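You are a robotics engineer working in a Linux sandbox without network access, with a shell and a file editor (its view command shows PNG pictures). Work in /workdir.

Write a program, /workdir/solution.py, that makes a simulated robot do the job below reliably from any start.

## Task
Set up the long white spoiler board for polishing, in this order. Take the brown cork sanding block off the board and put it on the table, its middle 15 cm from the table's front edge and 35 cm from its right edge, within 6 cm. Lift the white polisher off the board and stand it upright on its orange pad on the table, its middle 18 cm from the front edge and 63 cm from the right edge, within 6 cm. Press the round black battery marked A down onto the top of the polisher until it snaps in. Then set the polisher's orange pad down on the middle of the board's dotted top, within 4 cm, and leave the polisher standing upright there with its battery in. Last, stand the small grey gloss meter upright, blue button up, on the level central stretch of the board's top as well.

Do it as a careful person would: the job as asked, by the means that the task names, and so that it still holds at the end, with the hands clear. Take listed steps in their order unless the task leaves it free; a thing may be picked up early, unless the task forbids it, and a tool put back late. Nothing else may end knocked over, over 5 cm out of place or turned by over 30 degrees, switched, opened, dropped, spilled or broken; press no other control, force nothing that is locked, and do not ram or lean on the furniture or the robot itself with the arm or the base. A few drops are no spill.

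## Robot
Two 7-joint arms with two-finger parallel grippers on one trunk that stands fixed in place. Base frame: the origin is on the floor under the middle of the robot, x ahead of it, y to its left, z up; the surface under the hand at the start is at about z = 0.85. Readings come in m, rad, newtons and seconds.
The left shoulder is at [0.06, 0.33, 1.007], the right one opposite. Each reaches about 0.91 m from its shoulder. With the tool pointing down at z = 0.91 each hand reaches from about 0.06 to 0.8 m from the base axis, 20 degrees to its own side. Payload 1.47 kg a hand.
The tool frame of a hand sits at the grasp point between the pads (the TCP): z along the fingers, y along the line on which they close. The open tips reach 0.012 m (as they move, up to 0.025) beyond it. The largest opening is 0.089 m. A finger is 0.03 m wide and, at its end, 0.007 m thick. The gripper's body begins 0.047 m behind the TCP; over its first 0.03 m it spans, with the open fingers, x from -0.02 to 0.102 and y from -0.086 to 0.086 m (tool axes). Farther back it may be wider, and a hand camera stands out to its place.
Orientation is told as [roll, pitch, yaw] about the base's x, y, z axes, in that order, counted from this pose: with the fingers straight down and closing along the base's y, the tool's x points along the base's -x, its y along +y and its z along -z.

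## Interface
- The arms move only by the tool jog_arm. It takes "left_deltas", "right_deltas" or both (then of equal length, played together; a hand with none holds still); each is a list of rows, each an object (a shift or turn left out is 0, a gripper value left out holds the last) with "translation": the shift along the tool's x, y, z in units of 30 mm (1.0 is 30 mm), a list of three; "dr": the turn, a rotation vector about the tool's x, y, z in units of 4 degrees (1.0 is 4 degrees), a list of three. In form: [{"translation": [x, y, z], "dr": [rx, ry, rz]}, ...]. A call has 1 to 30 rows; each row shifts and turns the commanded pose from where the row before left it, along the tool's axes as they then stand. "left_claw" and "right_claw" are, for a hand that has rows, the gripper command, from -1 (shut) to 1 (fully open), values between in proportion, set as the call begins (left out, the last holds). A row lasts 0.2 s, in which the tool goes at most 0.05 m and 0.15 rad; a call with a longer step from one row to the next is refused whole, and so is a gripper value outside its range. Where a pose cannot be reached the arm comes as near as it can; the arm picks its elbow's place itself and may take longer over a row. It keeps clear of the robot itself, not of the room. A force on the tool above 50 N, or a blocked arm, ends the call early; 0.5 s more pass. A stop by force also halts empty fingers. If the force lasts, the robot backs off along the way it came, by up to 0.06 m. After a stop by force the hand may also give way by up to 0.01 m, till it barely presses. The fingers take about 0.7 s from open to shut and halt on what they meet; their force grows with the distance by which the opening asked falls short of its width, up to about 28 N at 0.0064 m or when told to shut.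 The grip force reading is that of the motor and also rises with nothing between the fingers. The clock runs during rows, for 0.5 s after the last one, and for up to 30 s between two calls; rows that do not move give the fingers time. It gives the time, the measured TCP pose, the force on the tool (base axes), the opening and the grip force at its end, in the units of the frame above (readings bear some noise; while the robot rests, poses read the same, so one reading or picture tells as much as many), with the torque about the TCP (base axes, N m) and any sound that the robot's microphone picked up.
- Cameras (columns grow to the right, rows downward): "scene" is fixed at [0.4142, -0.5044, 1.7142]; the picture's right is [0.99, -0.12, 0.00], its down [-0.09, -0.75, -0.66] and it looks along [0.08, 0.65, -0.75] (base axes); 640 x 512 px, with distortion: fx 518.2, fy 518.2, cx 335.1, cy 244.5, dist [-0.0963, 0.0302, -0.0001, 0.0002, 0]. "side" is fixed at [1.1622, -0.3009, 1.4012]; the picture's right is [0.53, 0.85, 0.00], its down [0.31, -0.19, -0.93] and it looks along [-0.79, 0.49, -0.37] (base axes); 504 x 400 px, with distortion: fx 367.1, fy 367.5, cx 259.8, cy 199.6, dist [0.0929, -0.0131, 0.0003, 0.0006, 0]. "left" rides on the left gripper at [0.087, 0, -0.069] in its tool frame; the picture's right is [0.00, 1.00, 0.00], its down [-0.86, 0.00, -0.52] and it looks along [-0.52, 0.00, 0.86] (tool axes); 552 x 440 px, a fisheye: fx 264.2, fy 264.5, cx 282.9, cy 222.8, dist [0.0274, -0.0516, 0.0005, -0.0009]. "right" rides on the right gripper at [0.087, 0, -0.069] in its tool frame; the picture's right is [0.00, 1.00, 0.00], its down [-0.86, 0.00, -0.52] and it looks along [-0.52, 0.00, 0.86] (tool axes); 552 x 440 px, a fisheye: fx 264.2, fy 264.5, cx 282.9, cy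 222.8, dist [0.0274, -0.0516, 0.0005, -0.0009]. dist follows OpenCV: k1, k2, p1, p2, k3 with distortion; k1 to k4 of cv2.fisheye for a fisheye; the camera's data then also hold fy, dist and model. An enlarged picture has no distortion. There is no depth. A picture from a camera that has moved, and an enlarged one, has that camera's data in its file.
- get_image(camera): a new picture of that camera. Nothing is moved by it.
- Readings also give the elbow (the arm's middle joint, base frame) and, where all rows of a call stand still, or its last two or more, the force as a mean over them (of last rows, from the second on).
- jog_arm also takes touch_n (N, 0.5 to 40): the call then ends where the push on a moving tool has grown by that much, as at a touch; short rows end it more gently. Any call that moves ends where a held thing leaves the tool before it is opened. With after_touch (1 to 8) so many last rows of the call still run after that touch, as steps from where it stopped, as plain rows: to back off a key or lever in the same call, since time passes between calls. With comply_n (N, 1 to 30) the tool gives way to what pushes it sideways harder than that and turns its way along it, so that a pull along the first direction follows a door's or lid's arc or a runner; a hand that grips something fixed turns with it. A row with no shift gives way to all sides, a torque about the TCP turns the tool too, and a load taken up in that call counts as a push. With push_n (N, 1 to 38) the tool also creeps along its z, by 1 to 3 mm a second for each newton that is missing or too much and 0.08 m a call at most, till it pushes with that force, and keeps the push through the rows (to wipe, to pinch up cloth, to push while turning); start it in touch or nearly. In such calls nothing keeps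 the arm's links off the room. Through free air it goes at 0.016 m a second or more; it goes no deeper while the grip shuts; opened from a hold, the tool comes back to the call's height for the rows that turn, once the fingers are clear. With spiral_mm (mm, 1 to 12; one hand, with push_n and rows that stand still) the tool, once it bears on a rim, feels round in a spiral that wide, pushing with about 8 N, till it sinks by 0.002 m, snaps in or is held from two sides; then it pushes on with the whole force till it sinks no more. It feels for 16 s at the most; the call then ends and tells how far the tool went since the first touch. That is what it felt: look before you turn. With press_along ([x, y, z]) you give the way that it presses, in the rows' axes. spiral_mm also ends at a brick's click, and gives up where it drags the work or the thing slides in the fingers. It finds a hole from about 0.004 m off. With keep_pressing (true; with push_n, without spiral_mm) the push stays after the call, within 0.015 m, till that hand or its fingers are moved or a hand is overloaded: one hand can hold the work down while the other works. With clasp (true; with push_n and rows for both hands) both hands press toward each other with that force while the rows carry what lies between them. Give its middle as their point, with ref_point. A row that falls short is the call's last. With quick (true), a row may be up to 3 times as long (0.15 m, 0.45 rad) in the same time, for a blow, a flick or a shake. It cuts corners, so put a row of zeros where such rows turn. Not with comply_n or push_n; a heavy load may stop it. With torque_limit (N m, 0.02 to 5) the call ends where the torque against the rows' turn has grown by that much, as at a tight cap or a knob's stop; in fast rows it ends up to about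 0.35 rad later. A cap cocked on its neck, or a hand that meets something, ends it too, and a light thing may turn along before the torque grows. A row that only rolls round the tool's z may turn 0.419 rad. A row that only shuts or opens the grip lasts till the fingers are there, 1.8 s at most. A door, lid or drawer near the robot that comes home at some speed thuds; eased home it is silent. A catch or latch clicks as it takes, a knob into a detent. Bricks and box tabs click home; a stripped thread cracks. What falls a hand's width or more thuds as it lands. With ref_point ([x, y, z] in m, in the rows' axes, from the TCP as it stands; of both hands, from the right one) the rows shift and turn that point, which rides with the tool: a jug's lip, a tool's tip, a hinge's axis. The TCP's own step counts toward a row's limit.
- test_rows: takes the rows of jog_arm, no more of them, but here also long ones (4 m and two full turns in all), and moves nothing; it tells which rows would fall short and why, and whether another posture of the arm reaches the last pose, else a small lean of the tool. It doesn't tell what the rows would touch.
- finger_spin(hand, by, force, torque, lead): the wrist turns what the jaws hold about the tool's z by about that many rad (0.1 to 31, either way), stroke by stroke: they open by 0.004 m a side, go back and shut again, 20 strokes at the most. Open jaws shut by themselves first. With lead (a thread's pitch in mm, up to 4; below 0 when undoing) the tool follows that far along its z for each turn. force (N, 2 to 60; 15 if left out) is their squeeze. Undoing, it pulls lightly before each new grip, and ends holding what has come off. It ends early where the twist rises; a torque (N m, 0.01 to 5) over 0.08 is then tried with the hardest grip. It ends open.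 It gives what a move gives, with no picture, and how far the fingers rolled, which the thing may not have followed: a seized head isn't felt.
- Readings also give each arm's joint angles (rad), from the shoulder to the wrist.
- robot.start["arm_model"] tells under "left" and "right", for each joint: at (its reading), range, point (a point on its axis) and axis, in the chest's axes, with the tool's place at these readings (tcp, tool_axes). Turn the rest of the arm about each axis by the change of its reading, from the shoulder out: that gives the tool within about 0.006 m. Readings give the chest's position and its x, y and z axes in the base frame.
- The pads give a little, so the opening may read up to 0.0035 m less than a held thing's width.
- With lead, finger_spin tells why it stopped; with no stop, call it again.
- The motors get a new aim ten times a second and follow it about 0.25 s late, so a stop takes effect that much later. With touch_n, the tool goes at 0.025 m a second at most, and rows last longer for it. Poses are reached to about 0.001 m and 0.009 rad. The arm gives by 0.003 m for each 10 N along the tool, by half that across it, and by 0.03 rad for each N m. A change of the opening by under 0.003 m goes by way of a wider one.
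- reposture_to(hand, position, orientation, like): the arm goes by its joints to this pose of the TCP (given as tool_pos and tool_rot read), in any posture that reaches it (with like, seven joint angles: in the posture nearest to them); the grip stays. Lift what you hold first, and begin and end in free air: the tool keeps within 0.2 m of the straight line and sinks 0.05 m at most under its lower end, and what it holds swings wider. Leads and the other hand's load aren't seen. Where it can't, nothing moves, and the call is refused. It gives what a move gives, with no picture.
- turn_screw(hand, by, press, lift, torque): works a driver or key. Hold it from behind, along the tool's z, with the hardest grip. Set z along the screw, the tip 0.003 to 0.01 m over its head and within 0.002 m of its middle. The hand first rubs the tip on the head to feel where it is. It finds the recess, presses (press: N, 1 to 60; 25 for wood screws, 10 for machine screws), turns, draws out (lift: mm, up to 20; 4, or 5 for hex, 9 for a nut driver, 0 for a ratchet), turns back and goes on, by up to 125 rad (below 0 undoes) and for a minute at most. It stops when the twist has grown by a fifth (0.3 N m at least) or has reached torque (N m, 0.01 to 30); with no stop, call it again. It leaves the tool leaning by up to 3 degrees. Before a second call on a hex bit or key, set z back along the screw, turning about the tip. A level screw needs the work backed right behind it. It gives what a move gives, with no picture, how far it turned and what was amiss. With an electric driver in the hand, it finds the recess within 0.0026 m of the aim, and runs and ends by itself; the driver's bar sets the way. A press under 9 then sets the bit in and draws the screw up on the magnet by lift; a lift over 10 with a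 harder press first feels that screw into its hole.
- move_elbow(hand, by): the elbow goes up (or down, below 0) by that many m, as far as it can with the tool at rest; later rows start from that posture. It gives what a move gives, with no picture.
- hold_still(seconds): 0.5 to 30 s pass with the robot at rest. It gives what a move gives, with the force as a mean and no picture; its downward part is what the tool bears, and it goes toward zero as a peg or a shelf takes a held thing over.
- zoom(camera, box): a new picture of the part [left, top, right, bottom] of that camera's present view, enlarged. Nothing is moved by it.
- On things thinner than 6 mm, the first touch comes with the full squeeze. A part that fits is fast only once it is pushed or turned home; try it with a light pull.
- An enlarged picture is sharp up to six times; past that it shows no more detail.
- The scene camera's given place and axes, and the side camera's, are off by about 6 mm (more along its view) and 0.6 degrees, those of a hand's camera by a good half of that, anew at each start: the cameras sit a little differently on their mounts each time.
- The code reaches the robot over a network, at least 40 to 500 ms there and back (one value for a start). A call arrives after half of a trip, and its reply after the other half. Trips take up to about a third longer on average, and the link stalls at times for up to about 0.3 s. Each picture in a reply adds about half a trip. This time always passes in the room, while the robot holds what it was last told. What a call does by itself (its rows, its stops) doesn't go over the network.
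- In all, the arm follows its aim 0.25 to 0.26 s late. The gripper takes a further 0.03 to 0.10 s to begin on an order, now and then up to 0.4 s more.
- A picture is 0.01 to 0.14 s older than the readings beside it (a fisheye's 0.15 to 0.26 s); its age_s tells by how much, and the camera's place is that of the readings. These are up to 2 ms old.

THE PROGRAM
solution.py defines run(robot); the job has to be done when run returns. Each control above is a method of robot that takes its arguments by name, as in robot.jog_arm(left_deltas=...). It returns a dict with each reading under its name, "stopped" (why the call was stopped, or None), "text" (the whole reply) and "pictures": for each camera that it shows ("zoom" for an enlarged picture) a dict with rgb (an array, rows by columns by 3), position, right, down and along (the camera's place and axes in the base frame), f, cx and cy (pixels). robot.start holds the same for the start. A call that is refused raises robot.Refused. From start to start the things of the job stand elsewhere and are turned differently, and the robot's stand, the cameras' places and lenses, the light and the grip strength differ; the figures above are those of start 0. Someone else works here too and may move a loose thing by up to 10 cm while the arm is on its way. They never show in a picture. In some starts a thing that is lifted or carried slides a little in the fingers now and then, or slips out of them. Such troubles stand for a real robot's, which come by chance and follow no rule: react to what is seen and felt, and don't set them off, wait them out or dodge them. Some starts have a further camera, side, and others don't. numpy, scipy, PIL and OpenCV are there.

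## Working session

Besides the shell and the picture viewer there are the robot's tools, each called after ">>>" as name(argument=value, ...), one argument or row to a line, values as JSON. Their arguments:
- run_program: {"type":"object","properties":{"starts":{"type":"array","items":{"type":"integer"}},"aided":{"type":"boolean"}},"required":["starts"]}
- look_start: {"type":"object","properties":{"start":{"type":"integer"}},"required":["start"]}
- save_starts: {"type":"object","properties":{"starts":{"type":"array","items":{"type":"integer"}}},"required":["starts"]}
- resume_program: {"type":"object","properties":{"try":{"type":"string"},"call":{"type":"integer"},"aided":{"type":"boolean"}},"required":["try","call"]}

Start 0 reads:
t: 0.0
left_tool_pos: [0.3489, 0.1781, 1.2722]
left_tool_rot: [0.0, 0.0, 0.0]
left_contact_force: [0.4, 0.2, -0.7]
left_wrist_torque: [0.0, 0.0, -0.02]
left_grip_width: 0.0887
left_gripper_force: 0.1
left_joint angles: [1.145, -0.312, -0.452, 1.396, -0.148, 2.023, -2.494]
left_elbow: [0.0625, 0.3823, 1.297]
right_tool_pos: [0.3141, -0.063, 1.2722]
right_tool_rot: [0.0, 0.0, 0.0]
right_contact_force: [0.3, 0.3, 0.0]
right_wrist_torque: [-0.01, 0.04, 0.01]
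right_grip_width: 0.0888
right_gripper_force: 0.0
right_joint angles: [0.73, -0.127, 0.068, 1.262, 0.01, 2.007, -2.34]
right_elbow: [0.0701, -0.3183, 1.3049]
chest position: [-0.0001, -0.0, 1.0069]
chest axes: [[1.0, -0.0002, 0.0], [0.0002, 1.0, 0.0], [0.0, 0.0, 1.0]]
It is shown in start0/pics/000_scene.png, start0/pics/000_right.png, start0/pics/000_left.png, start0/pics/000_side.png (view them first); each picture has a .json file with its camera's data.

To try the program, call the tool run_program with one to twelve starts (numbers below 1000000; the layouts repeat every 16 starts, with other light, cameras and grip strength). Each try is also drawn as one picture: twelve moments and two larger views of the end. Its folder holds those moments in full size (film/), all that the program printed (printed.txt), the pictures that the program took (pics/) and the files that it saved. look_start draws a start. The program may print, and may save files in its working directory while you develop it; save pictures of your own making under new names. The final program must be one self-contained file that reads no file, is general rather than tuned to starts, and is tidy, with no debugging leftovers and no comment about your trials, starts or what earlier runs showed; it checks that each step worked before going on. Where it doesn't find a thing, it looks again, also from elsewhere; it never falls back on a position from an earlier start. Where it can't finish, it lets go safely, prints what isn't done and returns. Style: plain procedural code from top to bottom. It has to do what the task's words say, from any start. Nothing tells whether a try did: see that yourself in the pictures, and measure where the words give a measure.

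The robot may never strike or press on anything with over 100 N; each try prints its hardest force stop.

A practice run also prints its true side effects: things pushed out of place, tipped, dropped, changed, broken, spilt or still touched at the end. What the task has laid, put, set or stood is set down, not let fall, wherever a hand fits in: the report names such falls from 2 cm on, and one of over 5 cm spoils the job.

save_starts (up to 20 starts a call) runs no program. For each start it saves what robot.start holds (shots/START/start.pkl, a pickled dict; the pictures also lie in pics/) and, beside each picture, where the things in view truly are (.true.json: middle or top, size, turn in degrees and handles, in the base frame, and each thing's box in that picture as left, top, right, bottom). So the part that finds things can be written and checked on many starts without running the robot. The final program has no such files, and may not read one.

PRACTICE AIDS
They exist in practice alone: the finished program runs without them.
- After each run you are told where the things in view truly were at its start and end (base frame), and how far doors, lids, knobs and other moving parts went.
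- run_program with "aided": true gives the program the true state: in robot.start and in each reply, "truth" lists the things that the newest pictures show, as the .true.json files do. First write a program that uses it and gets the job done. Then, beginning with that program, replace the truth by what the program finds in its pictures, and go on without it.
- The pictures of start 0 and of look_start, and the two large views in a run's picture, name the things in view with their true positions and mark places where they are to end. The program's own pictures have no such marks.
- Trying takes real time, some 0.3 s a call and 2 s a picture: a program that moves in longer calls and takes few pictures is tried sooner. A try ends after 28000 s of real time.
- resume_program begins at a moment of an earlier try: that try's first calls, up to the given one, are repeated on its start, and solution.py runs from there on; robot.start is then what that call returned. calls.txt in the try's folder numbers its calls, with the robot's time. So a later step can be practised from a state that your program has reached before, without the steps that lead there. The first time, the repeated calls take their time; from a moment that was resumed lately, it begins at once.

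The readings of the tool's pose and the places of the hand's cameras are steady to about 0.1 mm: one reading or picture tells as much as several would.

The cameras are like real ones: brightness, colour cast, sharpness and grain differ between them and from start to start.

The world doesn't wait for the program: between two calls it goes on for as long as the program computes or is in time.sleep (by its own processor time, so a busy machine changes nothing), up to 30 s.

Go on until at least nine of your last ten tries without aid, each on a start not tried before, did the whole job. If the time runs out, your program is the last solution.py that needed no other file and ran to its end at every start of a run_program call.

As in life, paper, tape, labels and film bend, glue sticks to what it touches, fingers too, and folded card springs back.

```bash
cd /workdir; ls -laR . | head -50; cat start0/pics/*.json; nproc; python3 -c "import cv2, scipy, numpy; print(cv2.__version__, scipy.__version__, numpy.__version__)"
```

```text
.:
total 16
drwxr-xr-x  4 agent agent 4096 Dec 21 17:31 .
drwxr-xr-x 22 root  root  4096 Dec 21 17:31 ..
drwxr-xr-x  2 agent agent 4096 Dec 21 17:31 pics
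drwxr-xr-x  3 agent agent 4096 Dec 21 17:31 start0

./pics:
total 8
drwxr-xr-x 2 agent agent 4096 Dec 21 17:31 .
drwxr-xr-x 4 agent agent 4096 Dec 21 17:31 ..

./start0:
total 12
drwxr-xr-x 3 agent agent 4096 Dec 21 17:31 .
drwxr-xr-x 4 agent agent 4096 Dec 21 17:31 ..
drwxr-xr-x 2 agent agent 4096 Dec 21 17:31 pics

./start0/pics:
total 1256
drwxr-xr-x 2 agent agent   4096 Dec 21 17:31 .
drwxr-xr-x 3 agent agent   4096 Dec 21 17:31 ..
-rw-r--r-- 1 agent agent    274 Jan  1  1970 000_left.json
-rw-r--r-- 1 agent agent 290735 Jan  1  1970 000_left.png
-rw-r--r-- 1 agent agent    268 Jan  1  1970 000_right.json
-rw-r--r-- 1 agent agent 290098 Jan  1  1970 000_right.png
-rw-r--r-- 1 agent agent    278 Jan  1  1970 000_scene.json
-rw-r--r-- 1 agent agent 400516 Jan  1  1970 000_scene.png
-rw-r--r-- 1 agent agent    274 Jan  1  1970 000_side.json
-rw-r--r-- 1 agent agent 274835 Jan  1  1970 000_side.png
{"position": [0.2618, 0.1782, 1.3414], "right": [0.0011, 1.0, -0.0002], "down": [0.8561, -0.0009, 0.5168], "along": [0.5168, -0.0007, -0.8561], "f": 264.2, "cx": 282.9, "cy": 222.8, "fy": 264.5, "dist": [0.0274, -0.0516, 0.0005, -0.0009], "model": "fisheye", "age_s": 0.241}{"position": [0.228, -0.0628, 1.341], "right": [0.0009, 1.0, -0.0003], "down": [0.856, -0.0006, 0.517], "along": [0.517, -0.0008, -0.856], "f": 264.2, "cx": 282.9, "cy": 222.8, "fy": 264.5, "dist": [0.0274, -0.0516, 0.0005, -0.0009], "model": "fisheye", "age_s": 0.24}{"position": [0.4142, -0.5044, 1.7142], "right": [0.9929, -0.1186, 0.0], "down": [-0.0895, -0.7493, -0.6562], "along": [0.0778, 0.6515, -0.7546], "f": 518.2, "cx": 335.1, "cy": 244.5, "fy": 518.2, "dist": [-0.0963, 0.0302, -0.0001, 0.0002, 0], "model": "radial", "age_s": 0.099}{"position": [1.1622, -0.3009, 1.4012], "right": [0.5316, 0.847, 0.0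], "down": [0.3099, -0.1945, -0.9307], "along": [-0.7883, 0.4948, -0.3659], "f": 367.1, "cx": 259.8, "cy": 199.6, "fy": 367.5, "dist": [0.0929, -0.0131, 0.0003, 0.0006, 0], "model": "radial", "age_s": 0.13}2
4.12.0 1.16.1 2.3.5
```

View /workdir/start0/pics/000_scene.png

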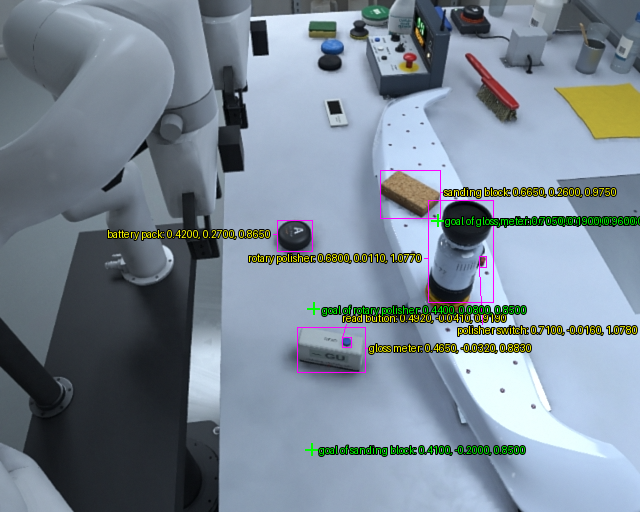

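View /workdir/start0/pics/000_right.png

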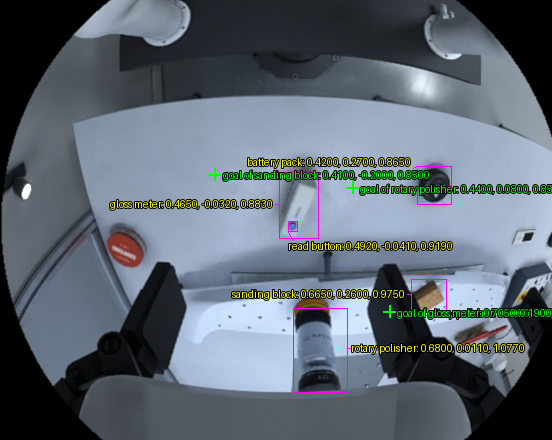

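View /workdir/start0/pics/000_left.png

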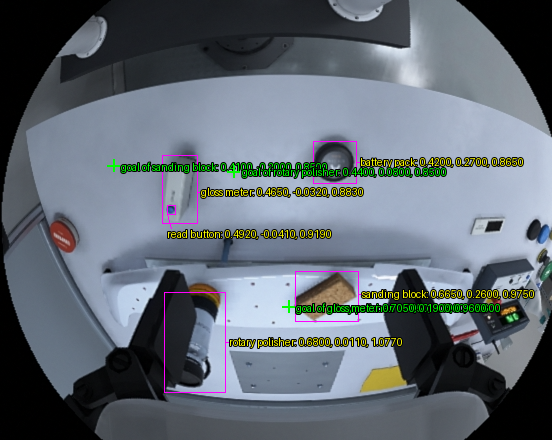

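View /workdir/start0/pics/000_side.png

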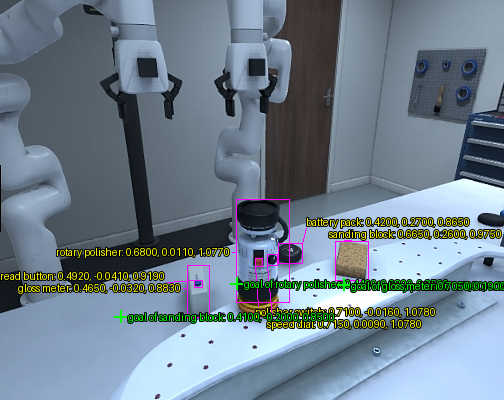

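>>> save_starts(
  starts=[0,1,2,3,4,5,6,7,8,9,10,11,12,13,14,15,16,17,18,19],
)

```text
shots/0: start.pkl, pics/000_scene.true.json, pics/000_right.true.json, pics/000_left.true.json, pics/000_side.true.json
shots/1: start.pkl, pics/000_scene.true.json, pics/000_right.true.json, pics/000_left.true.json, pics/000_side.true.json
shots/2: start.pkl, pics/000_scene.true.json, pics/000_right.true.json, pics/000_left.true.json, pics/000_side.true.json
shots/3: start.pkl, pics/000_scene.true.json, pics/000_right.true.json, pics/000_left.true.json, pics/000_side.true.json
shots/4: start.pkl, pics/000_scene.true.json, pics/000_right.true.json, pics/000_left.true.json, pics/000_side.true.json
shots/5: start.pkl, pics/000_scene.true.json, pics/000_right.true.json, pics/000_left.true.json, pics/000_side.true.json
shots/6: start.pkl, pics/000_scene.true.json, pics/000_right.true.json, pics/000_left.true.json, pics/000_side.true.json
shots/7: start.pkl, pics/000_scene.true.json, pics/000_right.true.json, pics/000_left.true.json, pics/000_side.true.json
shots/8: start.pkl, pics/000_scene.true.json, pics/000_right.true.json, pics/000_left.true.json, pics/000_side.true.json
shots/9: start.pkl, pics/000_scene.true.json, pics/000_right.true.json, pics/000_left.true.json, pics/000_side.true.json
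shots/10: start.pkl, pics/000_scene.true.json, pics/000_right.true.json, pics/000_left.true.json, pics/000_side.true.json
shots/11: start.pkl, pics/000_scene.true.json, pics/000_right.true.json, pics/000_left.true.json, pics/000_side.true.json
shots/12: start.pkl, pics/000_scene.true.json, pics/000_right.true.json, pics/000_left.true.json, pics/000_side.true.json
shots/13: start.pkl, pics/000_scene.true.json, pics/000_right.true.json, pics/000_left.true.json, pics/000_side.true.json
shots/14: start.pkl, pics/000_scene.true.json, pics/000_right.true.json, pics/000_left.true.json, pics/000_side.true.json
shots/15: start.pkl, pics/000_scene.true.json, pics/000_right.true.json, pics/000_left.true.json, pics/000_side.true.json
shots/16: start.pkl, pics/000_scene.true.json, pics/000_right.true.json, pics/000_left.true.json, pics/000_side.true.json
shots/17: start.pkl, pics/000_scene.true.json, pics/000_right.true.json, pics/000_left.true.json, pics/000_side.true.json
shots/18: start.pkl, pics/000_scene.true.json, pics/000_right.true.json, pics/000_left.true.json, pics/000_side.true.json
shots/19: start.pkl, pics/000_scene.true.json, pics/000_right.true.json, pics/000_left.true.json, pics/000_side.true.json
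```

```bash
cd /workdir; ls -la shots/0 shots/0/pics; cat shots/0/pics/000_scene.true.json; echo; cat shots/0/pics/000_side.true.json; echo; python3 -c "
import pickle,numpy as np
s=pickle.load(open('shots/0/start.pkl','rb'))
for k,v in s.items():
    if k=='pictures':
        for c,p in v.items(): print(c,{a:(b.shape if hasattr(b,'shape') else b) for a,b in p.items()})
    else: print(k,':',v)
"
```

```text
shots/0:
total 2992
drwxr-xr-x  3 agent agent    4096 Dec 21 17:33 .
drwxr-xr-x 22 agent agent    4096 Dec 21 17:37 ..
drwxr-xr-x  2 agent agent    4096 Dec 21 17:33 pics
-rw-r--r--  1 agent agent 3050617 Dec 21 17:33 start.pkl

shots/0/pics:
total 1260
drwxr-xr-x 2 agent agent   4096 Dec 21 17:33 .
drwxr-xr-x 3 agent agent   4096 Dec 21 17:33 ..
-rw-r--r-- 1 agent agent    274 Jan  1  1970 000_left.json
-rw-r--r-- 1 agent agent 287305 Jan  1  1970 000_left.png
-rw-r--r-- 1 agent agent   1504 Jan  1  1970 000_left.true.json
-rw-r--r-- 1 agent agent    268 Jan  1  1970 000_right.json
-rw-r--r-- 1 agent agent 285040 Jan  1  1970 000_right.png
-rw-r--r-- 1 agent agent   1504 Jan  1  1970 000_right.true.json
-rw-r--r-- 1 agent agent    278 Jan  1  1970 000_scene.json
-rw-r--r-- 1 agent agent 398029 Jan  1  1970 000_scene.png
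-rw-r--r-- 1 agent agent   1533 Jan  1  1970 000_scene.true.json
-rw-r--r-- 1 agent agent    274 Jan  1  1970 000_side.json
-rw-r--r-- 1 agent agent 268043 Jan  1  1970 000_side.png
-rw-r--r-- 1 agent agent   1562 Jan  1  1970 000_side.true.json
{"time_s": 0.0, "things": [{"name": "sanding block", "centre": [0.665, 0.26, 0.975], "size": [0.11, 0.062, 0.03], "yaw": -49.0, "tilt": 0, "foot_top_z": [0.96, 0.99], "box": [380, 170, 440, 218]}, {"name": "front table strip", "top": [0.39, 0.43, 0.85], "size": [1.88, 0.24], "yaw": -90.0}, {"name": "rotary polisher", "centre": [0.68, 0.011, 1.077], "size": [0.092, 0.077, 0.17], "yaw": -121.0, "tilt": 0, "foot_top_z": [0.991, 1.162], "box": [428, 200, 493, 302]}, {"name": "spoiler top", "top": [0.705, 0.19, 0.96], "size": [0.52, 0.124], "yaw": -90.0}, {"name": "gloss meter", "centre": [0.465, -0.032, 0.883], "size": [0.116, 0.038, 0.066], "yaw": -18.0, "tilt": 0, "foot_top_z": [0.85, 0.916], "box": [297, 327, 365, 372]}, {"name": "read button", "centre": [0.492, -0.041, 0.919], "handles": [[0.492, -0.041, 0.923]], "moves": "slides", "axis": [0.0, 0.0, -1.0], "now": -0.0, "shut_open": [0.0, 0.003], "box": [342, 337, 351, 347]}, {"name": "battery pack", "centre": [0.42, 0.27, 0.865], "size": [0.075, 0.075, 0.031], "yaw": -90.0, "tilt": 0, "foot_top_z": [0.85, 0.881], "box": [277, 220, 312, 251]}, {"name": "polisher switch", "centre": [0.71, -0.016, 1.078], "handles": [[0.713, -0.017, 1.078]], "moves": "slides", "axis": [0.0, 0.0, 1.0], "now": -0.0, "shut_open": [0.0, 0.01], "box": [479, 256, 486, 267]}, {"name": "speed dial", "centre": [0.715, 0.009, 1.078], "handles": [[0.717, 0.009, 1.078]], "moves": "turns", "axis": [-0.99, -0.1, 0.0], "pivot": [0.712, 0.008, 1.078], "now": 50.0, "shut_open": [0.0, 100.0]}]}
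{"time_s": 0.0, "things": [{"name": "sanding block", "centre": [0.665, 0.26, 0.975], "size": [0.11, 0.062, 0.03], "yaw": -49.0, "tilt": 0, "foot_top_z": [0.96, 0.99], "box": [335, 241, 368, 280]}, {"name": "front table strip", "top": [0.39, 0.43, 0.85], "size": [1.88, 0.24], "yaw": -90.0}, {"name": "rotary polisher", "centre": [0.68, 0.011, 1.077], "size": [0.092, 0.077, 0.17], "yaw": -121.0, "tilt": 0, "foot_top_z": [0.991, 1.162], "box": [236, 199, 289, 302]}, {"name": "spoiler top", "top": [0.705, 0.19, 0.96], "size": [0.52, 0.124], "yaw": -90.0}, {"name": "gloss meter", "centre": [0.465, -0.032, 0.883], "size": [0.116, 0.038, 0.066], "yaw": -18.0, "tilt": 0, "foot_top_z": [0.85, 0.916], "box": [187, 265, 209, 317]}, {"name": "read button", "centre": [0.492, -0.041, 0.919], "handles": [[0.492, -0.041, 0.923]], "moves": "slides", "axis": [0.0, 0.0, -1.0], "now": -0.0, "shut_open": [0.0, 0.003], "box": [194, 280, 202, 287]}, {"name": "battery pack", "centre": [0.42, 0.27, 0.865], "size": [0.075, 0.075, 0.031], "yaw": -90.0, "tilt": 0, "foot_top_z": [0.85, 0.881], "box": [278, 243, 302, 263]}, {"name": "polisher switch", "centre": [0.71, -0.016, 1.078], "handles": [[0.713, -0.017, 1.078]], "moves": "slides", "axis": [0.0, 0.0, 1.0], "now": -0.0, "shut_open": [0.0, 0.01], "box": [255, 258, 262, 266]}, {"name": "speed dial", "centre": [0.715, 0.009, 1.078], "handles": [[0.717, 0.009, 1.078]], "moves": "turns", "axis": [-0.99, -0.1, 0.0], "pivot": [0.712, 0.008, 1.078], "now": 50.0, "shut_open": [0.0, 100.0], "box": [267, 254, 277, 265]}]}
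stopped : None
text : t: 0.0
left_tool_pos: [0.3489, 0.1781, 1.2722]
left_tool_rot: [0.0, 0.0, 0.0]
left_contact_force: [0.4, 0.2, -0.7]
left_wrist_torque: [0.0, 0.0, -0.02]
left_grip_width: 0.0887
left_gripper_force: 0.1
left_joint angles: [1.145, -0.312, -0.452, 1.396, -0.148, 2.023, -2.494]
left_elbow: [0.0625, 0.3823, 1.297]
right_tool_pos: [0.3141, -0.063, 1.2722]
right_tool_rot: [0.0, 0.0, 0.0]
right_contact_force: [0.3, 0.3, 0.0]
right_wrist_torque: [-0.01, 0.04, 0.01]
right_grip_width: 0.0888
right_gripper_force: 0.0
right_joint angles: [0.73, -0.127, 0.068, 1.262, 0.01, 2.007, -2.34]
right_elbow: [0.0701, -0.3183, 1.3049]
chest position: [-0.0001, -0.0, 1.0069]
chest axes: [[1.0, -0.0002, 0.0], [0.0002, 1.0, 0.0], [0.0, 0.0, 1.0]]
t : 0.0
left_tool_pos : [0.3489, 0.1781, 1.2722]
left_tool_rot : [0.0, 0.0, 0.0]
left_contact_force : [0.4, 0.2, -0.7]
left_wrist_torque : [0.0, 0.0, -0.02]
left_grip_width : 0.0887
left_gripper_force : 0.1
left_joint angles : [1.145, -0.312, -0.452, 1.396, -0.148, 2.023, -2.494]
left_elbow : [0.0625, 0.3823, 1.297]
right_tool_pos : [0.3141, -0.063, 1.2722]
right_tool_rot : [0.0, 0.0, 0.0]
right_contact_force : [0.3, 0.3, 0.0]
right_wrist_torque : [-0.01, 0.04, 0.01]
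right_grip_width : 0.0888
right_gripper_force : 0.0
right_joint angles : [0.73, -0.127, 0.068, 1.262, 0.01, 2.007, -2.34]
right_elbow : [0.0701, -0.3183, 1.3049]
chest position : [-0.0001, -0.0, 1.0069]
chest axes : [[1.0, -0.0002, 0.0], [0.0002, 1.0, 0.0], [0.0, 0.0, 1.0]]
scene {'position': (3,), 'right': (3,), 'down': (3,), 'along': (3,), 'f': 518.2, 'cx': 335.1, 'cy': 244.5, 'fy': 518.2, 'dist': (5,), 'model': 'radial', 'age_s': 0.099, 'rgb': (512, 640, 3)}
right {'position': (3,), 'right': (3,), 'down': (3,), 'along': (3,), 'f': 264.2, 'cx': 282.9, 'cy': 222.8, 'fy': 264.5, 'dist': (4,), 'model': 'fisheye', 'age_s': 0.24, 'rgb': (440, 552, 3)}
left {'position': (3,), 'right': (3,), 'down': (3,), 'along': (3,), 'f': 264.2, 'cx': 282.9, 'cy': 222.8, 'fy': 264.5, 'dist': (4,), 'model': 'fisheye', 'age_s': 0.241, 'rgb': (440, 552, 3)}
side {'position': (3,), 'right': (3,), 'down': (3,), 'along': (3,), 'f': 367.1, 'cx': 259.8, 'cy': 199.6, 'fy': 367.5, 'dist': (5,), 'model': 'radial', 'age_s': 0.13, 'rgb': (400, 504, 3)}
arm_model : {'left': {'at': [1.14529, -0.31172, -0.45152, 1.39626, -0.14923, 2.02353, -2.49442], 'range': [[-3.05433, 3.05433], [-2.02458, 2.05949], [-3.05433, 3.05433], [-0.05236, 3.15905], [-3.05433, 3.05433], [-1.65806, 3.10669], [-3.05433, 3.05433]], 'point': [[0.06, 0.33, 0.0], [0.06, 0.33, 0.0], [0.0229, 0.4118, 0.2789], [0.0623, 0.3803, 0.2934], [0.2883, 0.224, 0.512], [0.2883, 0.224, 0.512], [0.3489, 0.1781, 0.415]], 'axis': [[0.0, 0.0, -1.0], [0.9109, 0.4127, 0.0], [0.1266, -0.2793, -0.9518], [0.6482, 0.7496, -0.1338], [-0.7175, 0.5424, -0.4371], [0.6031, 0.7977, -0.0001], [0.0003, -0.0001, 1.0]], 'slides': [False, False, False, False, False, False, False], 'tcp': [0.3488, 0.1781, 0.2652], 'tool_axes': [[-1.0, 0.0003, 0.0003], [0.0003, 1.0, 0.0001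], [-0.0003, 0.0001, -1.0]]}, 'right': {'at': [0.7292, -0.12758, 0.06859, 1.26222, 0.0096, 2.00661, -2.34014], 'range': [[-3.05433, 3.05433], [-2.02458, 2.05949], [-3.05433, 3.05433], [-0.05236, 3.15905], [-3.05433, 3.05433], [-1.65806, 3.10669], [-3.05433, 3.05433]], 'point': [[0.06, -0.33, 0.0], [0.06, -0.33, 0.0], [0.0322, -0.3549, 0.2906], [0.0685, -0.3176, 0.2973], [0.2613, -0.1175, 0.5121], [0.2613, -0.1175, 0.5121], [0.3141, -0.0629, 0.4151]], 'axis': [[0.0, 0.0, 1.0], [-0.6663, 0.7457, 0.0], [-0.0949, -0.0848, 0.9919], [-0.7154, 0.6987, -0.0087], [0.6308, 0.6511, 0.4222], [-0.7182, 0.6958, 0.0], [0.0001, 0.0001, -1.0]], 'slides': [False, False, False, False, False, False, False], 'tcp': [0.3142, -0.0629, 0.2653], 'tool_axes': [[-1.0, 0.0001, -0.0001], [0.0001, 1.0, 0.0001], [0.0001, 0.0001, -1.0]]}}
```

```bash
cd /workdir; cat > truth.py <<'E'
import json,glob,pickle
def truth(s):
    d={}
    for f in glob.glob(f'/workdir/shots/{s}/pics/*.true.json'):
        for t in json.load(open(f))['things']:
            d.setdefault(t['name'],t)
    return d
def start(s): return pickle.load(open(f'/workdir/shots/{s}/start.pkl','rb'))
E
python3 -c "
from truth import *
for s in range(20):
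    d=truth(s); st=start(s)
    print(s, st['left_tool_pos'], st['right_tool_pos'], st['left_tool_rot'], st['chest position'], st['chest axes'][0], list(st['pictures']))
    for c in ('scene','side'):
        if c in st['pictures']: p=st['pictures'][c]; print('   ',c,p['position'],p['along'],p['f'],p['rgb'].shape)
    for n,t in d.items(): print('   ',n,t.get('centre',t.get('top')),t.get('size',''),t.get('yaw',''),t.get('foot_top_z',''), t.get('axis',''))
"
python3 -c "
import cv2,numpy as np
for cam in ('scene','left','right','side'):
  for k in range(0,16,4):
    ims=[cv2.imread(f'/workdir/shots/{s}/pics/000_{cam}.png') for s in range(k,k+4)]
    H=max(i.shape[0] for i in ims);W=max(i.shape[1] for i in ims)
    ims=[cv2.copyMakeBorder(i,0,H-i.shape[0],0,W-i.shape[1],0) for i in ims]
    cv2.imwrite(f'/workdir/pics/m_{cam}_{k}.png',np.vstack([np.hstack(ims[:2]),np.hstack(ims[2:])]))
"
```

```text
0 [0.3489, 0.1781, 1.2722] [0.3141, -0.063, 1.2722] [0.0, 0.0, 0.0] [-0.0001, -0.0, 1.0069] [1.0, -0.0002, 0.0] ['scene', 'right', 'left', 'side']
    scene [ 0.4142 -0.5044  1.7142] [ 0.0778  0.6515 -0.7546] 518.2 (512, 640, 3)
    side [ 1.1622 -0.3009  1.4012] [-0.7883  0.4948 -0.3659] 367.1 (400, 504, 3)
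    sanding block [0.665, 0.26, 0.975] [0.11, 0.062, 0.03] -49.0 [0.96, 0.99] 
    front table strip [0.39, 0.43, 0.85] [1.88, 0.24] -90.0  
    rotary polisher [0.68, 0.011, 1.077] [0.092, 0.077, 0.17] -121.0 [0.991, 1.162] 
    spoiler top [0.705, 0.19, 0.96] [0.52, 0.124] -90.0  
    gloss meter [0.465, -0.032, 0.883] [0.116, 0.038, 0.066] -18.0 [0.85, 0.916] 
    read button [0.492, -0.041, 0.919]    [0.0, 0.0, -1.0]
    battery pack [0.42, 0.27, 0.865] [0.075, 0.075, 0.031] -90.0 [0.85, 0.881] 
    polisher switch [0.71, -0.016, 1.078]    [0.0, 0.0, 1.0]
    speed dial [0.715, 0.009, 1.078]    [-0.99, -0.1, 0.0]
1 [0.3312, 0.2091, 1.2723] [0.3058, -0.0961, 1.2724] [0.0, 0.0, 0.0] [-0.0, 0.0002, 1.0068] [1.0, -0.0002, 0.0] ['scene', 'right', 'left', 'side']
    scene [1.2358 0.1968 1.6097] [-0.816  -0.0555 -0.5753] 580.8 (512, 640, 3)
    side [0.5449 0.9997 1.3351] [-0.1085 -0.953  -0.2829] 395.2 (400, 504, 3)
    sanding block [0.67, 0.364, 0.975] [0.11, 0.062, 0.03] 23.0 [0.96, 0.99] 
    front table strip [0.39, 0.48, 0.85] [1.88, 0.24] -90.0  
    rotary polisher [0.68, 0.061, 1.077] [0.092, 0.077, 0.17] -121.0 [0.991, 1.162] 
    spoiler top [0.705, 0.24, 0.96] [0.52, 0.124] -90.0  
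    gloss meter [0.527, -0.187, 0.883] [0.116, 0.038, 0.066] 77.0 [0.85, 0.916] 
    read button [0.533, -0.16, 0.919]    [0.0, 0.0, -1.0]
    battery pack [0.42, 0.32, 0.865] [0.075, 0.075, 0.031] -90.0 [0.85, 0.881] 
2 [0.2319, 0.5682, 1.3113] [0.3104, -0.0788, 1.2722] [0.0, 0.0, 0.0] [-0.0, 0.0001, 1.0071] [1.0, -0.0002, 0.0] ['scene', 'right', 'left', 'side']
    scene [0.7732 0.8964 1.733 ] [-0.357  -0.6455 -0.6752] 504.3 (512, 640, 3)
    side [-0.1691  0.7773  1.4129] [ 0.7695 -0.5792 -0.269 ] 528.5 (400, 504, 3)
    sanding block [0.769, 0.374, 0.975] [0.11, 0.062, 0.03] 175.0 [0.96, 0.99] 
    front table strip [0.44, 0.48, 0.85] [1.88, 0.24] -90.0  
    rotary polisher [0.73, 0.061, 1.077] [0.092, 0.077, 0.17] -121.0 [0.991, 1.162] 
    spoiler top [0.755, 0.24, 0.96] [0.52, 0.124] -90.0  
    gloss meter [0.632, -0.032, 0.883] [0.116, 0.038, 0.066] 27.0 [0.85, 0.916] 
3 [0.3415, 0.1918, 1.2721] [0.3185, -0.0348, 1.2723] [0.0, 0.0, 0.0] [0.0, 0.0, 1.0068] [1.0, -0.0002, 0.0] ['scene', 'right', 'left', 'side']
    scene [1.5012 0.1877 1.8114] [-0.8213 -0.0502 -0.5682] 647.4 (512, 640, 3)
    side [0.9139 0.8121 1.4633] [-0.5206 -0.7301 -0.4427] 366.1 (400, 504, 3)
    sanding block [0.682, 0.37, 0.975] [0.11, 0.062, 0.03] -48.0 [0.96, 0.99] 
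    front table strip [0.34, 0.48, 0.85] [1.88, 0.24] -90.0  
    rotary polisher [0.63, 0.061, 1.077] [0.092, 0.077, 0.17] -121.0 [0.991, 1.162] 
    spoiler top [0.655, 0.24, 0.96] [0.52, 0.124] -90.0  
    gloss meter [0.431, -0.257, 0.883] [0.116, 0.038, 0.066] 10.0 [0.85, 0.916] 
    polisher switch [0.661, 0.034, 1.078]    [0.0, 0.0, 1.0]
    speed dial [0.665, 0.059, 1.078]    [-0.99, -0.1, 0.0]
    battery pack [0.37, 0.32, 0.865] [0.075, 0.075, 0.031] -90.0 [0.85, 0.881] 
    yellow backing plate [0.626, 0.054, 0.985]    [0.0, 0.0, -1.0]
    read button [0.458, -0.252, 0.919]    [0.0, 0.0, -1.0]
    orange polishing pad [0.627, 0.054, 0.97] [0.078, 0.078, 0.022] -90.0 [0.958, 0.981] 
4 [0.3213, 0.2237, 1.272] [0.3104, -0.0793, 1.2724] [0.0, 0.0, 0.0] [-0.0, -0.0001, 1.0072] [1.0, -0.0002, 0.0] ['scene', 'right', 'left', 'side']
    scene [ 0.131  -0.4241  1.6827] [ 0.3753  0.6067 -0.7007] 481.2 (512, 640, 3)
    side [-0.5899  1.8525  1.6579] [ 0.5323 -0.8131 -0.2357] 528.5 (400, 504, 3)
    sanding block [0.736, 0.262, 0.975] [0.11, 0.062, 0.03] 51.0 [0.96, 0.99] 
    front table strip [0.39, 0.43, 0.85] [1.88, 0.24] -90.0  
    rotary polisher [0.68, 0.011, 1.077] [0.092, 0.077, 0.17] -121.0 [0.991, 1.162] 
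    spoiler top [0.705, 0.19, 0.96] [0.52, 0.124] -90.0  
    gloss meter [0.562, -0.025, 0.883] [0.116, 0.038, 0.066] -85.0 [0.85, 0.916] 
    battery pack [0.42, 0.27, 0.865] [0.075, 0.075, 0.031] -90.0 [0.85, 0.881] 
    read button [0.564, -0.053, 0.919]    [0.0, 0.0, -1.0]
5 [0.3289, 0.2127, 1.2724] [0.3123, -0.0713, 1.2721] [0.0, 0.0, 0.0] [-0.0001, -0.0002, 1.0071] [1.0, -0.0002, 0.0] ['scene', 'right', 'left', 'side']
    scene [-0.0175 -0.0071  1.5038] [ 0.6963 -0.0584 -0.7154] 278.2 (512, 640, 3)
    side [0.5885 0.9281 1.4169] [-0.1586 -0.9102 -0.3825] 376.2 (400, 504, 3)
    sanding block [0.709, 0.199, 0.975] [0.11, 0.062, 0.03] -32.0 [0.96, 0.99] 
    front table strip [0.39, 0.43, 0.85] [1.88, 0.24] -90.0  
    rotary polisher [0.68, 0.011, 1.077] [0.092, 0.077, 0.17] -121.0 [0.991, 1.162] 
    spoiler top [0.705, 0.19, 0.96] [0.52, 0.124] -90.0  
    gloss meter [0.563, -0.245, 0.883] [0.116, 0.038, 0.066] -44.0 [0.85, 0.916] 
    battery pack [0.42, 0.27, 0.865] [0.075, 0.075, 0.031] -90.0 [0.85, 0.881] 
6 [0.3204, 0.2253, 1.2924] [0.3054, -0.097, 1.2724] [0.0, 0.0, 0.0] [0.0002, -0.0, 1.007] [1.0, -0.0002, 0.0] ['scene', 'right', 'left', 'side']
    scene [-0.6697  1.0464  1.9348] [ 0.7    -0.523  -0.4864] 647.4 (512, 640, 3)
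    side [0.314  1.2961 1.6113] [ 0.1306 -0.9085 -0.3969] 528.5 (400, 504, 3)
    sanding block [0.706, 0.368, 0.975] [0.11, 0.062, 0.03] -39.0 [0.96, 0.99] 
    front table strip [0.39, 0.48, 0.85] [1.88, 0.24] -90.0  
    rotary polisher [0.68, 0.061, 1.077] [0.092, 0.077, 0.17] -121.0 [0.991, 1.162] 
    spoiler top [0.705, 0.24, 0.96] [0.52, 0.124] -90.0  
    gloss meter [0.634, -0.168, 0.883] [0.116, 0.038, 0.066] -80.0 [0.85, 0.916] 
    battery pack [0.42, 0.32, 0.865] [0.075, 0.075, 0.031] -90.0 [0.85, 0.881] 
7 [0.2248, 0.5731, 1.3065] [0.3088, -0.0856, 1.2724] [0.0, 0.0, 0.0] [0.0, -0.0001, 1.0069] [1.0, -0.0002, 0.0] ['scene', 'right', 'left', 'side']
    scene [-0.0165 -0.0064  1.5054] [ 0.7094 -0.0539 -0.7027] 348.7 (512, 640, 3)
    side [0.9318 1.3232 1.5248] [-0.4101 -0.8513 -0.3271] 528.5 (400, 504, 3)
    sanding block [0.698, 0.408, 0.975] [0.11, 0.062, 0.03] 3.0 [0.96, 0.99] 
    front table strip [0.39, 0.48, 0.85] [1.88, 0.24] -90.0  
    rotary polisher [0.68, 0.061, 1.077] [0.092, 0.077, 0.17] -121.0 [0.991, 1.162] 
    spoiler top [0.705, 0.24, 0.96] [0.52, 0.124] -90.0  
    gloss meter [0.383, -0.022, 0.883] [0.116, 0.038, 0.066] -26.0 [0.85, 0.916] 
    read button [0.408, -0.034, 0.919]    [0.0, 0.0, -1.0]
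8 [0.2567, 0.5481, 1.2723] [0.3014, -0.1082, 1.2723] [0.0, 0.0, 0.0] [-0.0001, 0.0001, 1.007] [1.0, -0.0002, 0.0] ['scene', 'right', 'left', 'side']
    scene [0.8137 0.786  1.7401] [-0.4197 -0.5875 -0.6919] 512.9 (512, 640, 3)
    side [-0.166   0.7879  1.3591] [ 0.7091 -0.6691 -0.2223] 528.5 (400, 504, 3)
    sanding block [0.724, 0.26, 0.975] [0.11, 0.062, 0.03] 157.0 [0.96, 0.99] 
    front table strip [0.39, 0.43, 0.85] [1.88, 0.24] -90.0  
    rotary polisher [0.68, 0.011, 1.077] [0.092, 0.077, 0.17] -121.0 [0.991, 1.162] 
    spoiler top [0.705, 0.19, 0.96] [0.52, 0.124] -90.0  
    gloss meter [0.564, -0.281, 0.883] [0.116, 0.038, 0.066] 8.0 [0.85, 0.916] 
9 [0.2553, 0.5492, 1.2724] [0.3045, -0.0994, 1.2723] [0.0, 0.0, 0.0] [0.0, -0.0001, 1.0069] [1.0, -0.0002, 0.0] ['scene', 'right', 'left', 'side']
    scene [ 0.0718 -0.4831  1.6046] [ 0.5775  0.5868 -0.5675] 500.3 (512, 640, 3)
    side [-0.1565  0.7694  1.3358] [ 0.7285 -0.6562 -0.197 ] 528.5 (400, 504, 3)
    sanding block [0.72, 0.184, 0.975] [0.11, 0.062, 0.03] 13.0 [0.96, 0.99] 
    front table strip [0.44, 0.43, 0.85] [1.88, 0.24] -90.0  
    rotary polisher [0.73, 0.011, 1.077] [0.092, 0.077, 0.17] -121.0 [0.991, 1.162] 
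    spoiler top [0.755, 0.19, 0.96] [0.52, 0.124] -90.0  
    gloss meter [0.6, -0.127, 0.883] [0.116, 0.038, 0.066] -66.0 [0.85, 0.916] 
10 [0.2497, 0.5543, 1.3221] [0.3097, -0.0821, 1.2724] [0.0, 0.0, 0.0] [-0.0001, 0.0001, 1.0069] [1.0, -0.0002, 0.0] ['scene', 'right', 'left', 'side']
    scene [-0.0097 -0.019   1.5244] [ 0.8251 -0.1695 -0.5389] 329.6 (512, 640, 3)
    side [-0.1404  0.8328  1.2893] [ 0.7026 -0.6959 -0.1489] 528.5 (400, 504, 3)
    sanding block [0.753, 0.282, 0.975] [0.11, 0.062, 0.03] 142.0 [0.96, 0.99] 
    front table strip [0.44, 0.43, 0.85] [1.88, 0.24] -90.0  
    rotary polisher [0.73, 0.011, 1.077] [0.092, 0.077, 0.17] -121.0 [0.991, 1.162] 
    spoiler top [0.755, 0.19, 0.96] [0.52, 0.124] -90.0  
    gloss meter [0.538, -0.064, 0.883] [0.116, 0.038, 0.066] -54.0 [0.85, 0.916] 
    read button [0.555, -0.087, 0.919]    [0.0, 0.0, -1.0]
11 [0.3147, 0.2333, 1.2724] [0.313, -0.0682, 1.2724] [0.0, 0.0, 0.0] [0.0, 0.0, 1.007] [1.0, -0.0002, 0.0] ['scene', 'right', 'left', 'side']
    scene [ 0.3137 -0.4798  1.6464] [ 0.2376  0.7027 -0.6706] 480.7 (512, 640, 3)
    side [1.1627 0.7156 1.2954] [-0.6941 -0.684  -0.2245] 388.1 (400, 504, 3)
    sanding block [0.719, 0.317, 0.975] [0.11, 0.062, 0.03] -154.0 [0.96, 0.99] 
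    front table strip [0.44, 0.48, 0.85] [1.88, 0.24] -90.0  
    rotary polisher [0.73, 0.061, 1.077] [0.092, 0.077, 0.17] -121.0 [0.991, 1.162] 
    spoiler top [0.755, 0.24, 0.96] [0.52, 0.124] -90.0  
    gloss meter [0.492, -0.034, 0.883] [0.116, 0.038, 0.066] -11.0 [0.85, 0.916] 
    read button [0.519, -0.039, 0.919]    [0.0, 0.0, -1.0]
    battery pack [0.47, 0.32, 0.865] [0.075, 0.075, 0.031] -90.0 [0.85, 0.881] 
12 [0.3145, 0.2332, 1.2722] [0.312, -0.0724, 1.2724] [0.0, 0.0, 0.0] [-0.0001, -0.0001, 1.0071] [1.0, -0.0002, 0.0] ['scene', 'right', 'left', 'side']
    scene [0.8371 0.7502 1.6668] [-0.3769 -0.6278 -0.6811] 458.2 (512, 640, 3)
    side [0.5619 1.3496 1.41  ] [-0.094  -0.9655 -0.2428] 528.5 (400, 504, 3)
    sanding block [0.683, 0.247, 0.975] [0.11, 0.062, 0.03] -22.0 [0.96, 0.99] 
    front table strip [0.39, 0.48, 0.85] [1.88, 0.24] -90.0  
    rotary polisher [0.68, 0.061, 1.077] [0.092, 0.077, 0.17] -121.0 [0.991, 1.162] 
    spoiler top [0.705, 0.24, 0.96] [0.52, 0.124] -90.0  
    gloss meter [0.527, -0.071, 0.883] [0.116, 0.038, 0.066] 107.0 [0.85, 0.916] 
    read button [0.519, -0.044, 0.919]    [0.0, 0.0, -1.0]
    battery pack [0.42, 0.32, 0.865] [0.075, 0.075, 0.031] -90.0 [0.85, 0.881] 
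13 [0.3237, 0.2209, 1.2721] [0.3124, -0.0711, 1.2724] [0.0, 0.0, 0.0] [-0.0001, 0.0001, 1.0069] [1.0, -0.0002, 0.0] ['scene', 'right', 'left', 'side']
    scene [0.4215 0.9715 2.0052] [ 0.0441 -0.6802 -0.7317] 647.4 (512, 640, 3)
    side [0.824  0.8676 1.3891] [-0.4007 -0.8441 -0.3563] 367.9 (400, 504, 3)
    sanding block [0.738, 0.258, 0.975] [0.11, 0.062, 0.03] -96.0 [0.96, 0.99] 
    front table strip [0.39, 0.43, 0.85] [1.88, 0.24] -90.0  
    rotary polisher [0.68, 0.011, 1.077] [0.092, 0.077, 0.17] -121.0 [0.991, 1.162] 
    spoiler top [0.705, 0.19, 0.96] [0.52, 0.124] -90.0  
    gloss meter [0.573, -0.126, 0.883] [0.116, 0.038, 0.066] 75.0 [0.85, 0.916] 
    battery pack [0.42, 0.27, 0.865] [0.075, 0.075, 0.031] -90.0 [0.85, 0.881] 
    read button [0.58, -0.099, 0.919]    [0.0, 0.0, -1.0]
14 [0.3443, 0.1871, 1.2723] [0.3047, -0.0984, 1.2723] [0.0, 0.0, 0.0] [0.0, 0.0001, 1.0071] [1.0, -0.0002, 0.0] ['scene', 'right', 'left', 'side']
    scene [-0.0114 -0.0134  1.514 ] [ 0.7736 -0.114  -0.6233] 366.1 (512, 640, 3)
    side [0.2928 0.8943 1.4472] [ 0.1959 -0.8999 -0.3895] 403.2 (400, 504, 3)
    sanding block [0.661, 0.264, 0.975] [0.11, 0.062, 0.03] -98.0 [0.96, 0.99] 
    front table strip [0.39, 0.43, 0.85] [1.88, 0.24] -90.0  
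    rotary polisher [0.68, 0.011, 1.077] [0.092, 0.077, 0.17] -121.0 [0.991, 1.162] 
    spoiler top [0.705, 0.19, 0.96] [0.52, 0.124] -90.0  
    gloss meter [0.487, -0.312, 0.883] [0.116, 0.038, 0.066] -26.0 [0.85, 0.916] 
    battery pack [0.42, 0.27, 0.865] [0.075, 0.075, 0.031] -90.0 [0.85, 0.881] 
15 [0.2641, 0.1815, 1.3349] [0.3101, -0.0805, 1.2722] [0.0, 0.0, 0.0] [0.0001, 0.0001, 1.007] [1.0, -0.0002, 0.0] ['scene', 'right', 'left', 'side']
    scene [-0.2087  0.6901  2.0632] [ 0.5606 -0.4255 -0.7104] 647.4 (512, 640, 3)
    side [-0.2678  1.1242  1.4166] [ 0.6276 -0.7473 -0.2183] 528.5 (400, 504, 3)
    sanding block [0.654, 0.405, 0.975] [0.11, 0.062, 0.03] 133.0 [0.96, 0.99] 
    front table strip [0.34, 0.48, 0.85] [1.88, 0.24] -90.0  
    rotary polisher [0.63, 0.061, 1.077] [0.092, 0.077, 0.17] -121.0 [0.991, 1.162] 
    spoiler top [0.655, 0.24, 0.96] [0.52, 0.124] -90.0  
    gloss meter [0.468, -0.234, 0.883] [0.116, 0.038, 0.066] -98.0 [0.85, 0.916] 
    read button [0.464, -0.262, 0.919]    [0.0, 0.0, -1.0]
    yellow backing plate [0.626, 0.054, 0.985]    [0.0, 0.0, -1.0]
16 [0.3441, 0.1872, 1.2724] [0.3114, -0.0749, 1.3058] [0.0, 0.0, 0.0] [-0.0001, -0.0001, 1.0071] [1.0, 0.0, 0.0] ['scene', 'right', 'left', 'side']
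    scene [ 0.454  -0.4886  1.7333] [ 0.0672  0.6302 -0.7736] 520.2 (512, 640, 3)
    side [ 1.1591 -0.2975  1.4146] [-0.7818  0.4898 -0.3858] 368.8 (400, 504, 3)
    sanding block [0.665, 0.26, 0.975] [0.11, 0.062, 0.03] -49.0 [0.96, 0.99] 
    front table strip [0.39, 0.43, 0.85] [1.88, 0.24] -90.0  
    rotary polisher [0.68, 0.011, 1.077] [0.092, 0.077, 0.17] -121.0 [0.991, 1.162] 
    spoiler top [0.705, 0.19, 0.96] [0.52, 0.124] -90.0  
    gloss meter [0.465, -0.032, 0.883] [0.116, 0.038, 0.066] -18.0 [0.85, 0.916] 
    battery pack [0.42, 0.27, 0.865] [0.075, 0.075, 0.031] -90.0 [0.85, 0.881] 
    read button [0.492, -0.041, 0.919]    [0.0, 0.0, -1.0]
17 [0.2633, 0.1825, 1.3332] [0.3158, -0.0545, 1.3011] [0.0, 0.0, 0.0] [0.0003, 0.0001, 1.0069] [1.0, -0.0002, 0.0] ['scene', 'right', 'left', 'side']
    scene [0.3511 0.7586 1.7717] [ 0.1369 -0.6652 -0.734 ] 485.5 (512, 640, 3)
    side [0.0217 1.2195 1.5435] [ 0.3931 -0.8593 -0.3273] 528.5 (400, 504, 3)
    sanding block [0.67, 0.364, 0.975] [0.11, 0.062, 0.03] 23.0 [0.96, 0.99] 
    front table strip [0.39, 0.48, 0.85] [1.88, 0.24] -90.0  
    rotary polisher [0.68, 0.061, 1.077] [0.092, 0.077, 0.17] -121.0 [0.991, 1.162] 
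    spoiler top [0.705, 0.24, 0.96] [0.52, 0.124] -90.0  
    gloss meter [0.527, -0.187, 0.883] [0.116, 0.038, 0.066] 77.0 [0.85, 0.916] 
18 [0.2322, 0.5683, 1.2721] [0.317, -0.0471, 1.2722] [0.0, 0.0, 0.0] [0.0001, 0.0001, 1.007] [1.0, -0.0002, 0.0] ['scene', 'right', 'left', 'side']
    scene [0.9677 0.8147 1.6887] [-0.5239 -0.5626 -0.6396] 509.7 (512, 640, 3)
    side [0.1243 1.006  1.3894] [ 0.4472 -0.8565 -0.258 ] 528.5 (400, 504, 3)
    sanding block [0.769, 0.374, 0.975] [0.11, 0.062, 0.03] 175.0 [0.96, 0.99] 
    front table strip [0.44, 0.48, 0.85] [1.88, 0.24] -90.0  
    rotary polisher [0.73, 0.061, 1.077] [0.092, 0.077, 0.17] -121.0 [0.991, 1.162] 
    spoiler top [0.755, 0.24, 0.96] [0.52, 0.124] -90.0  
    gloss meter [0.632, -0.032, 0.883] [0.116, 0.038, 0.066] 27.0 [0.85, 0.916] 
19 [0.3426, 0.1896, 1.2723] [0.3065, -0.0934, 1.2723] [0.0, 0.0, 0.0] [0.0001, 0.0001, 1.0072] [1.0, -0.0002, 0.0] ['scene', 'right', 'left', 'side']
    scene [ 1.3478 -0.4231  1.8335] [-0.679   0.4247 -0.5989] 647.4 (512, 640, 3)
    side [1.2967 0.0773 1.4331] [-0.934   0.0551 -0.353 ] 435.4 (400, 504, 3)
    sanding block [0.682, 0.37, 0.975] [0.11, 0.062, 0.03] -48.0 [0.96, 0.99] 
    front table strip [0.34, 0.48, 0.85] [1.88, 0.24] -90.0  
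    rotary polisher [0.63, 0.061, 1.077] [0.092, 0.077, 0.17] -121.0 [0.991, 1.162] 
    spoiler top [0.655, 0.24, 0.96] [0.52, 0.124] -90.0  
    gloss meter [0.431, -0.257, 0.883] [0.116, 0.038, 0.066] 10.0 [0.85, 0.916] 
    speed dial [0.665, 0.059, 1.078]    [-0.99, -0.1, 0.0]
    polisher switch [0.661, 0.034, 1.078]    [0.0, 0.0, 1.0]
    read button [0.458, -0.252, 0.919]    [0.0, 0.0, -1.0]
    yellow backing plate [0.626, 0.054, 0.985]    [0.0, 0.0, -1.0]
    battery pack [0.37, 0.32, 0.865] [0.075, 0.075, 0.031] -90.0 [0.85, 0.881] 
    orange polishing pad [0.627, 0.054, 0.97] [0.078, 0.078, 0.022] -90.0 [0.958, 0.981] 
```

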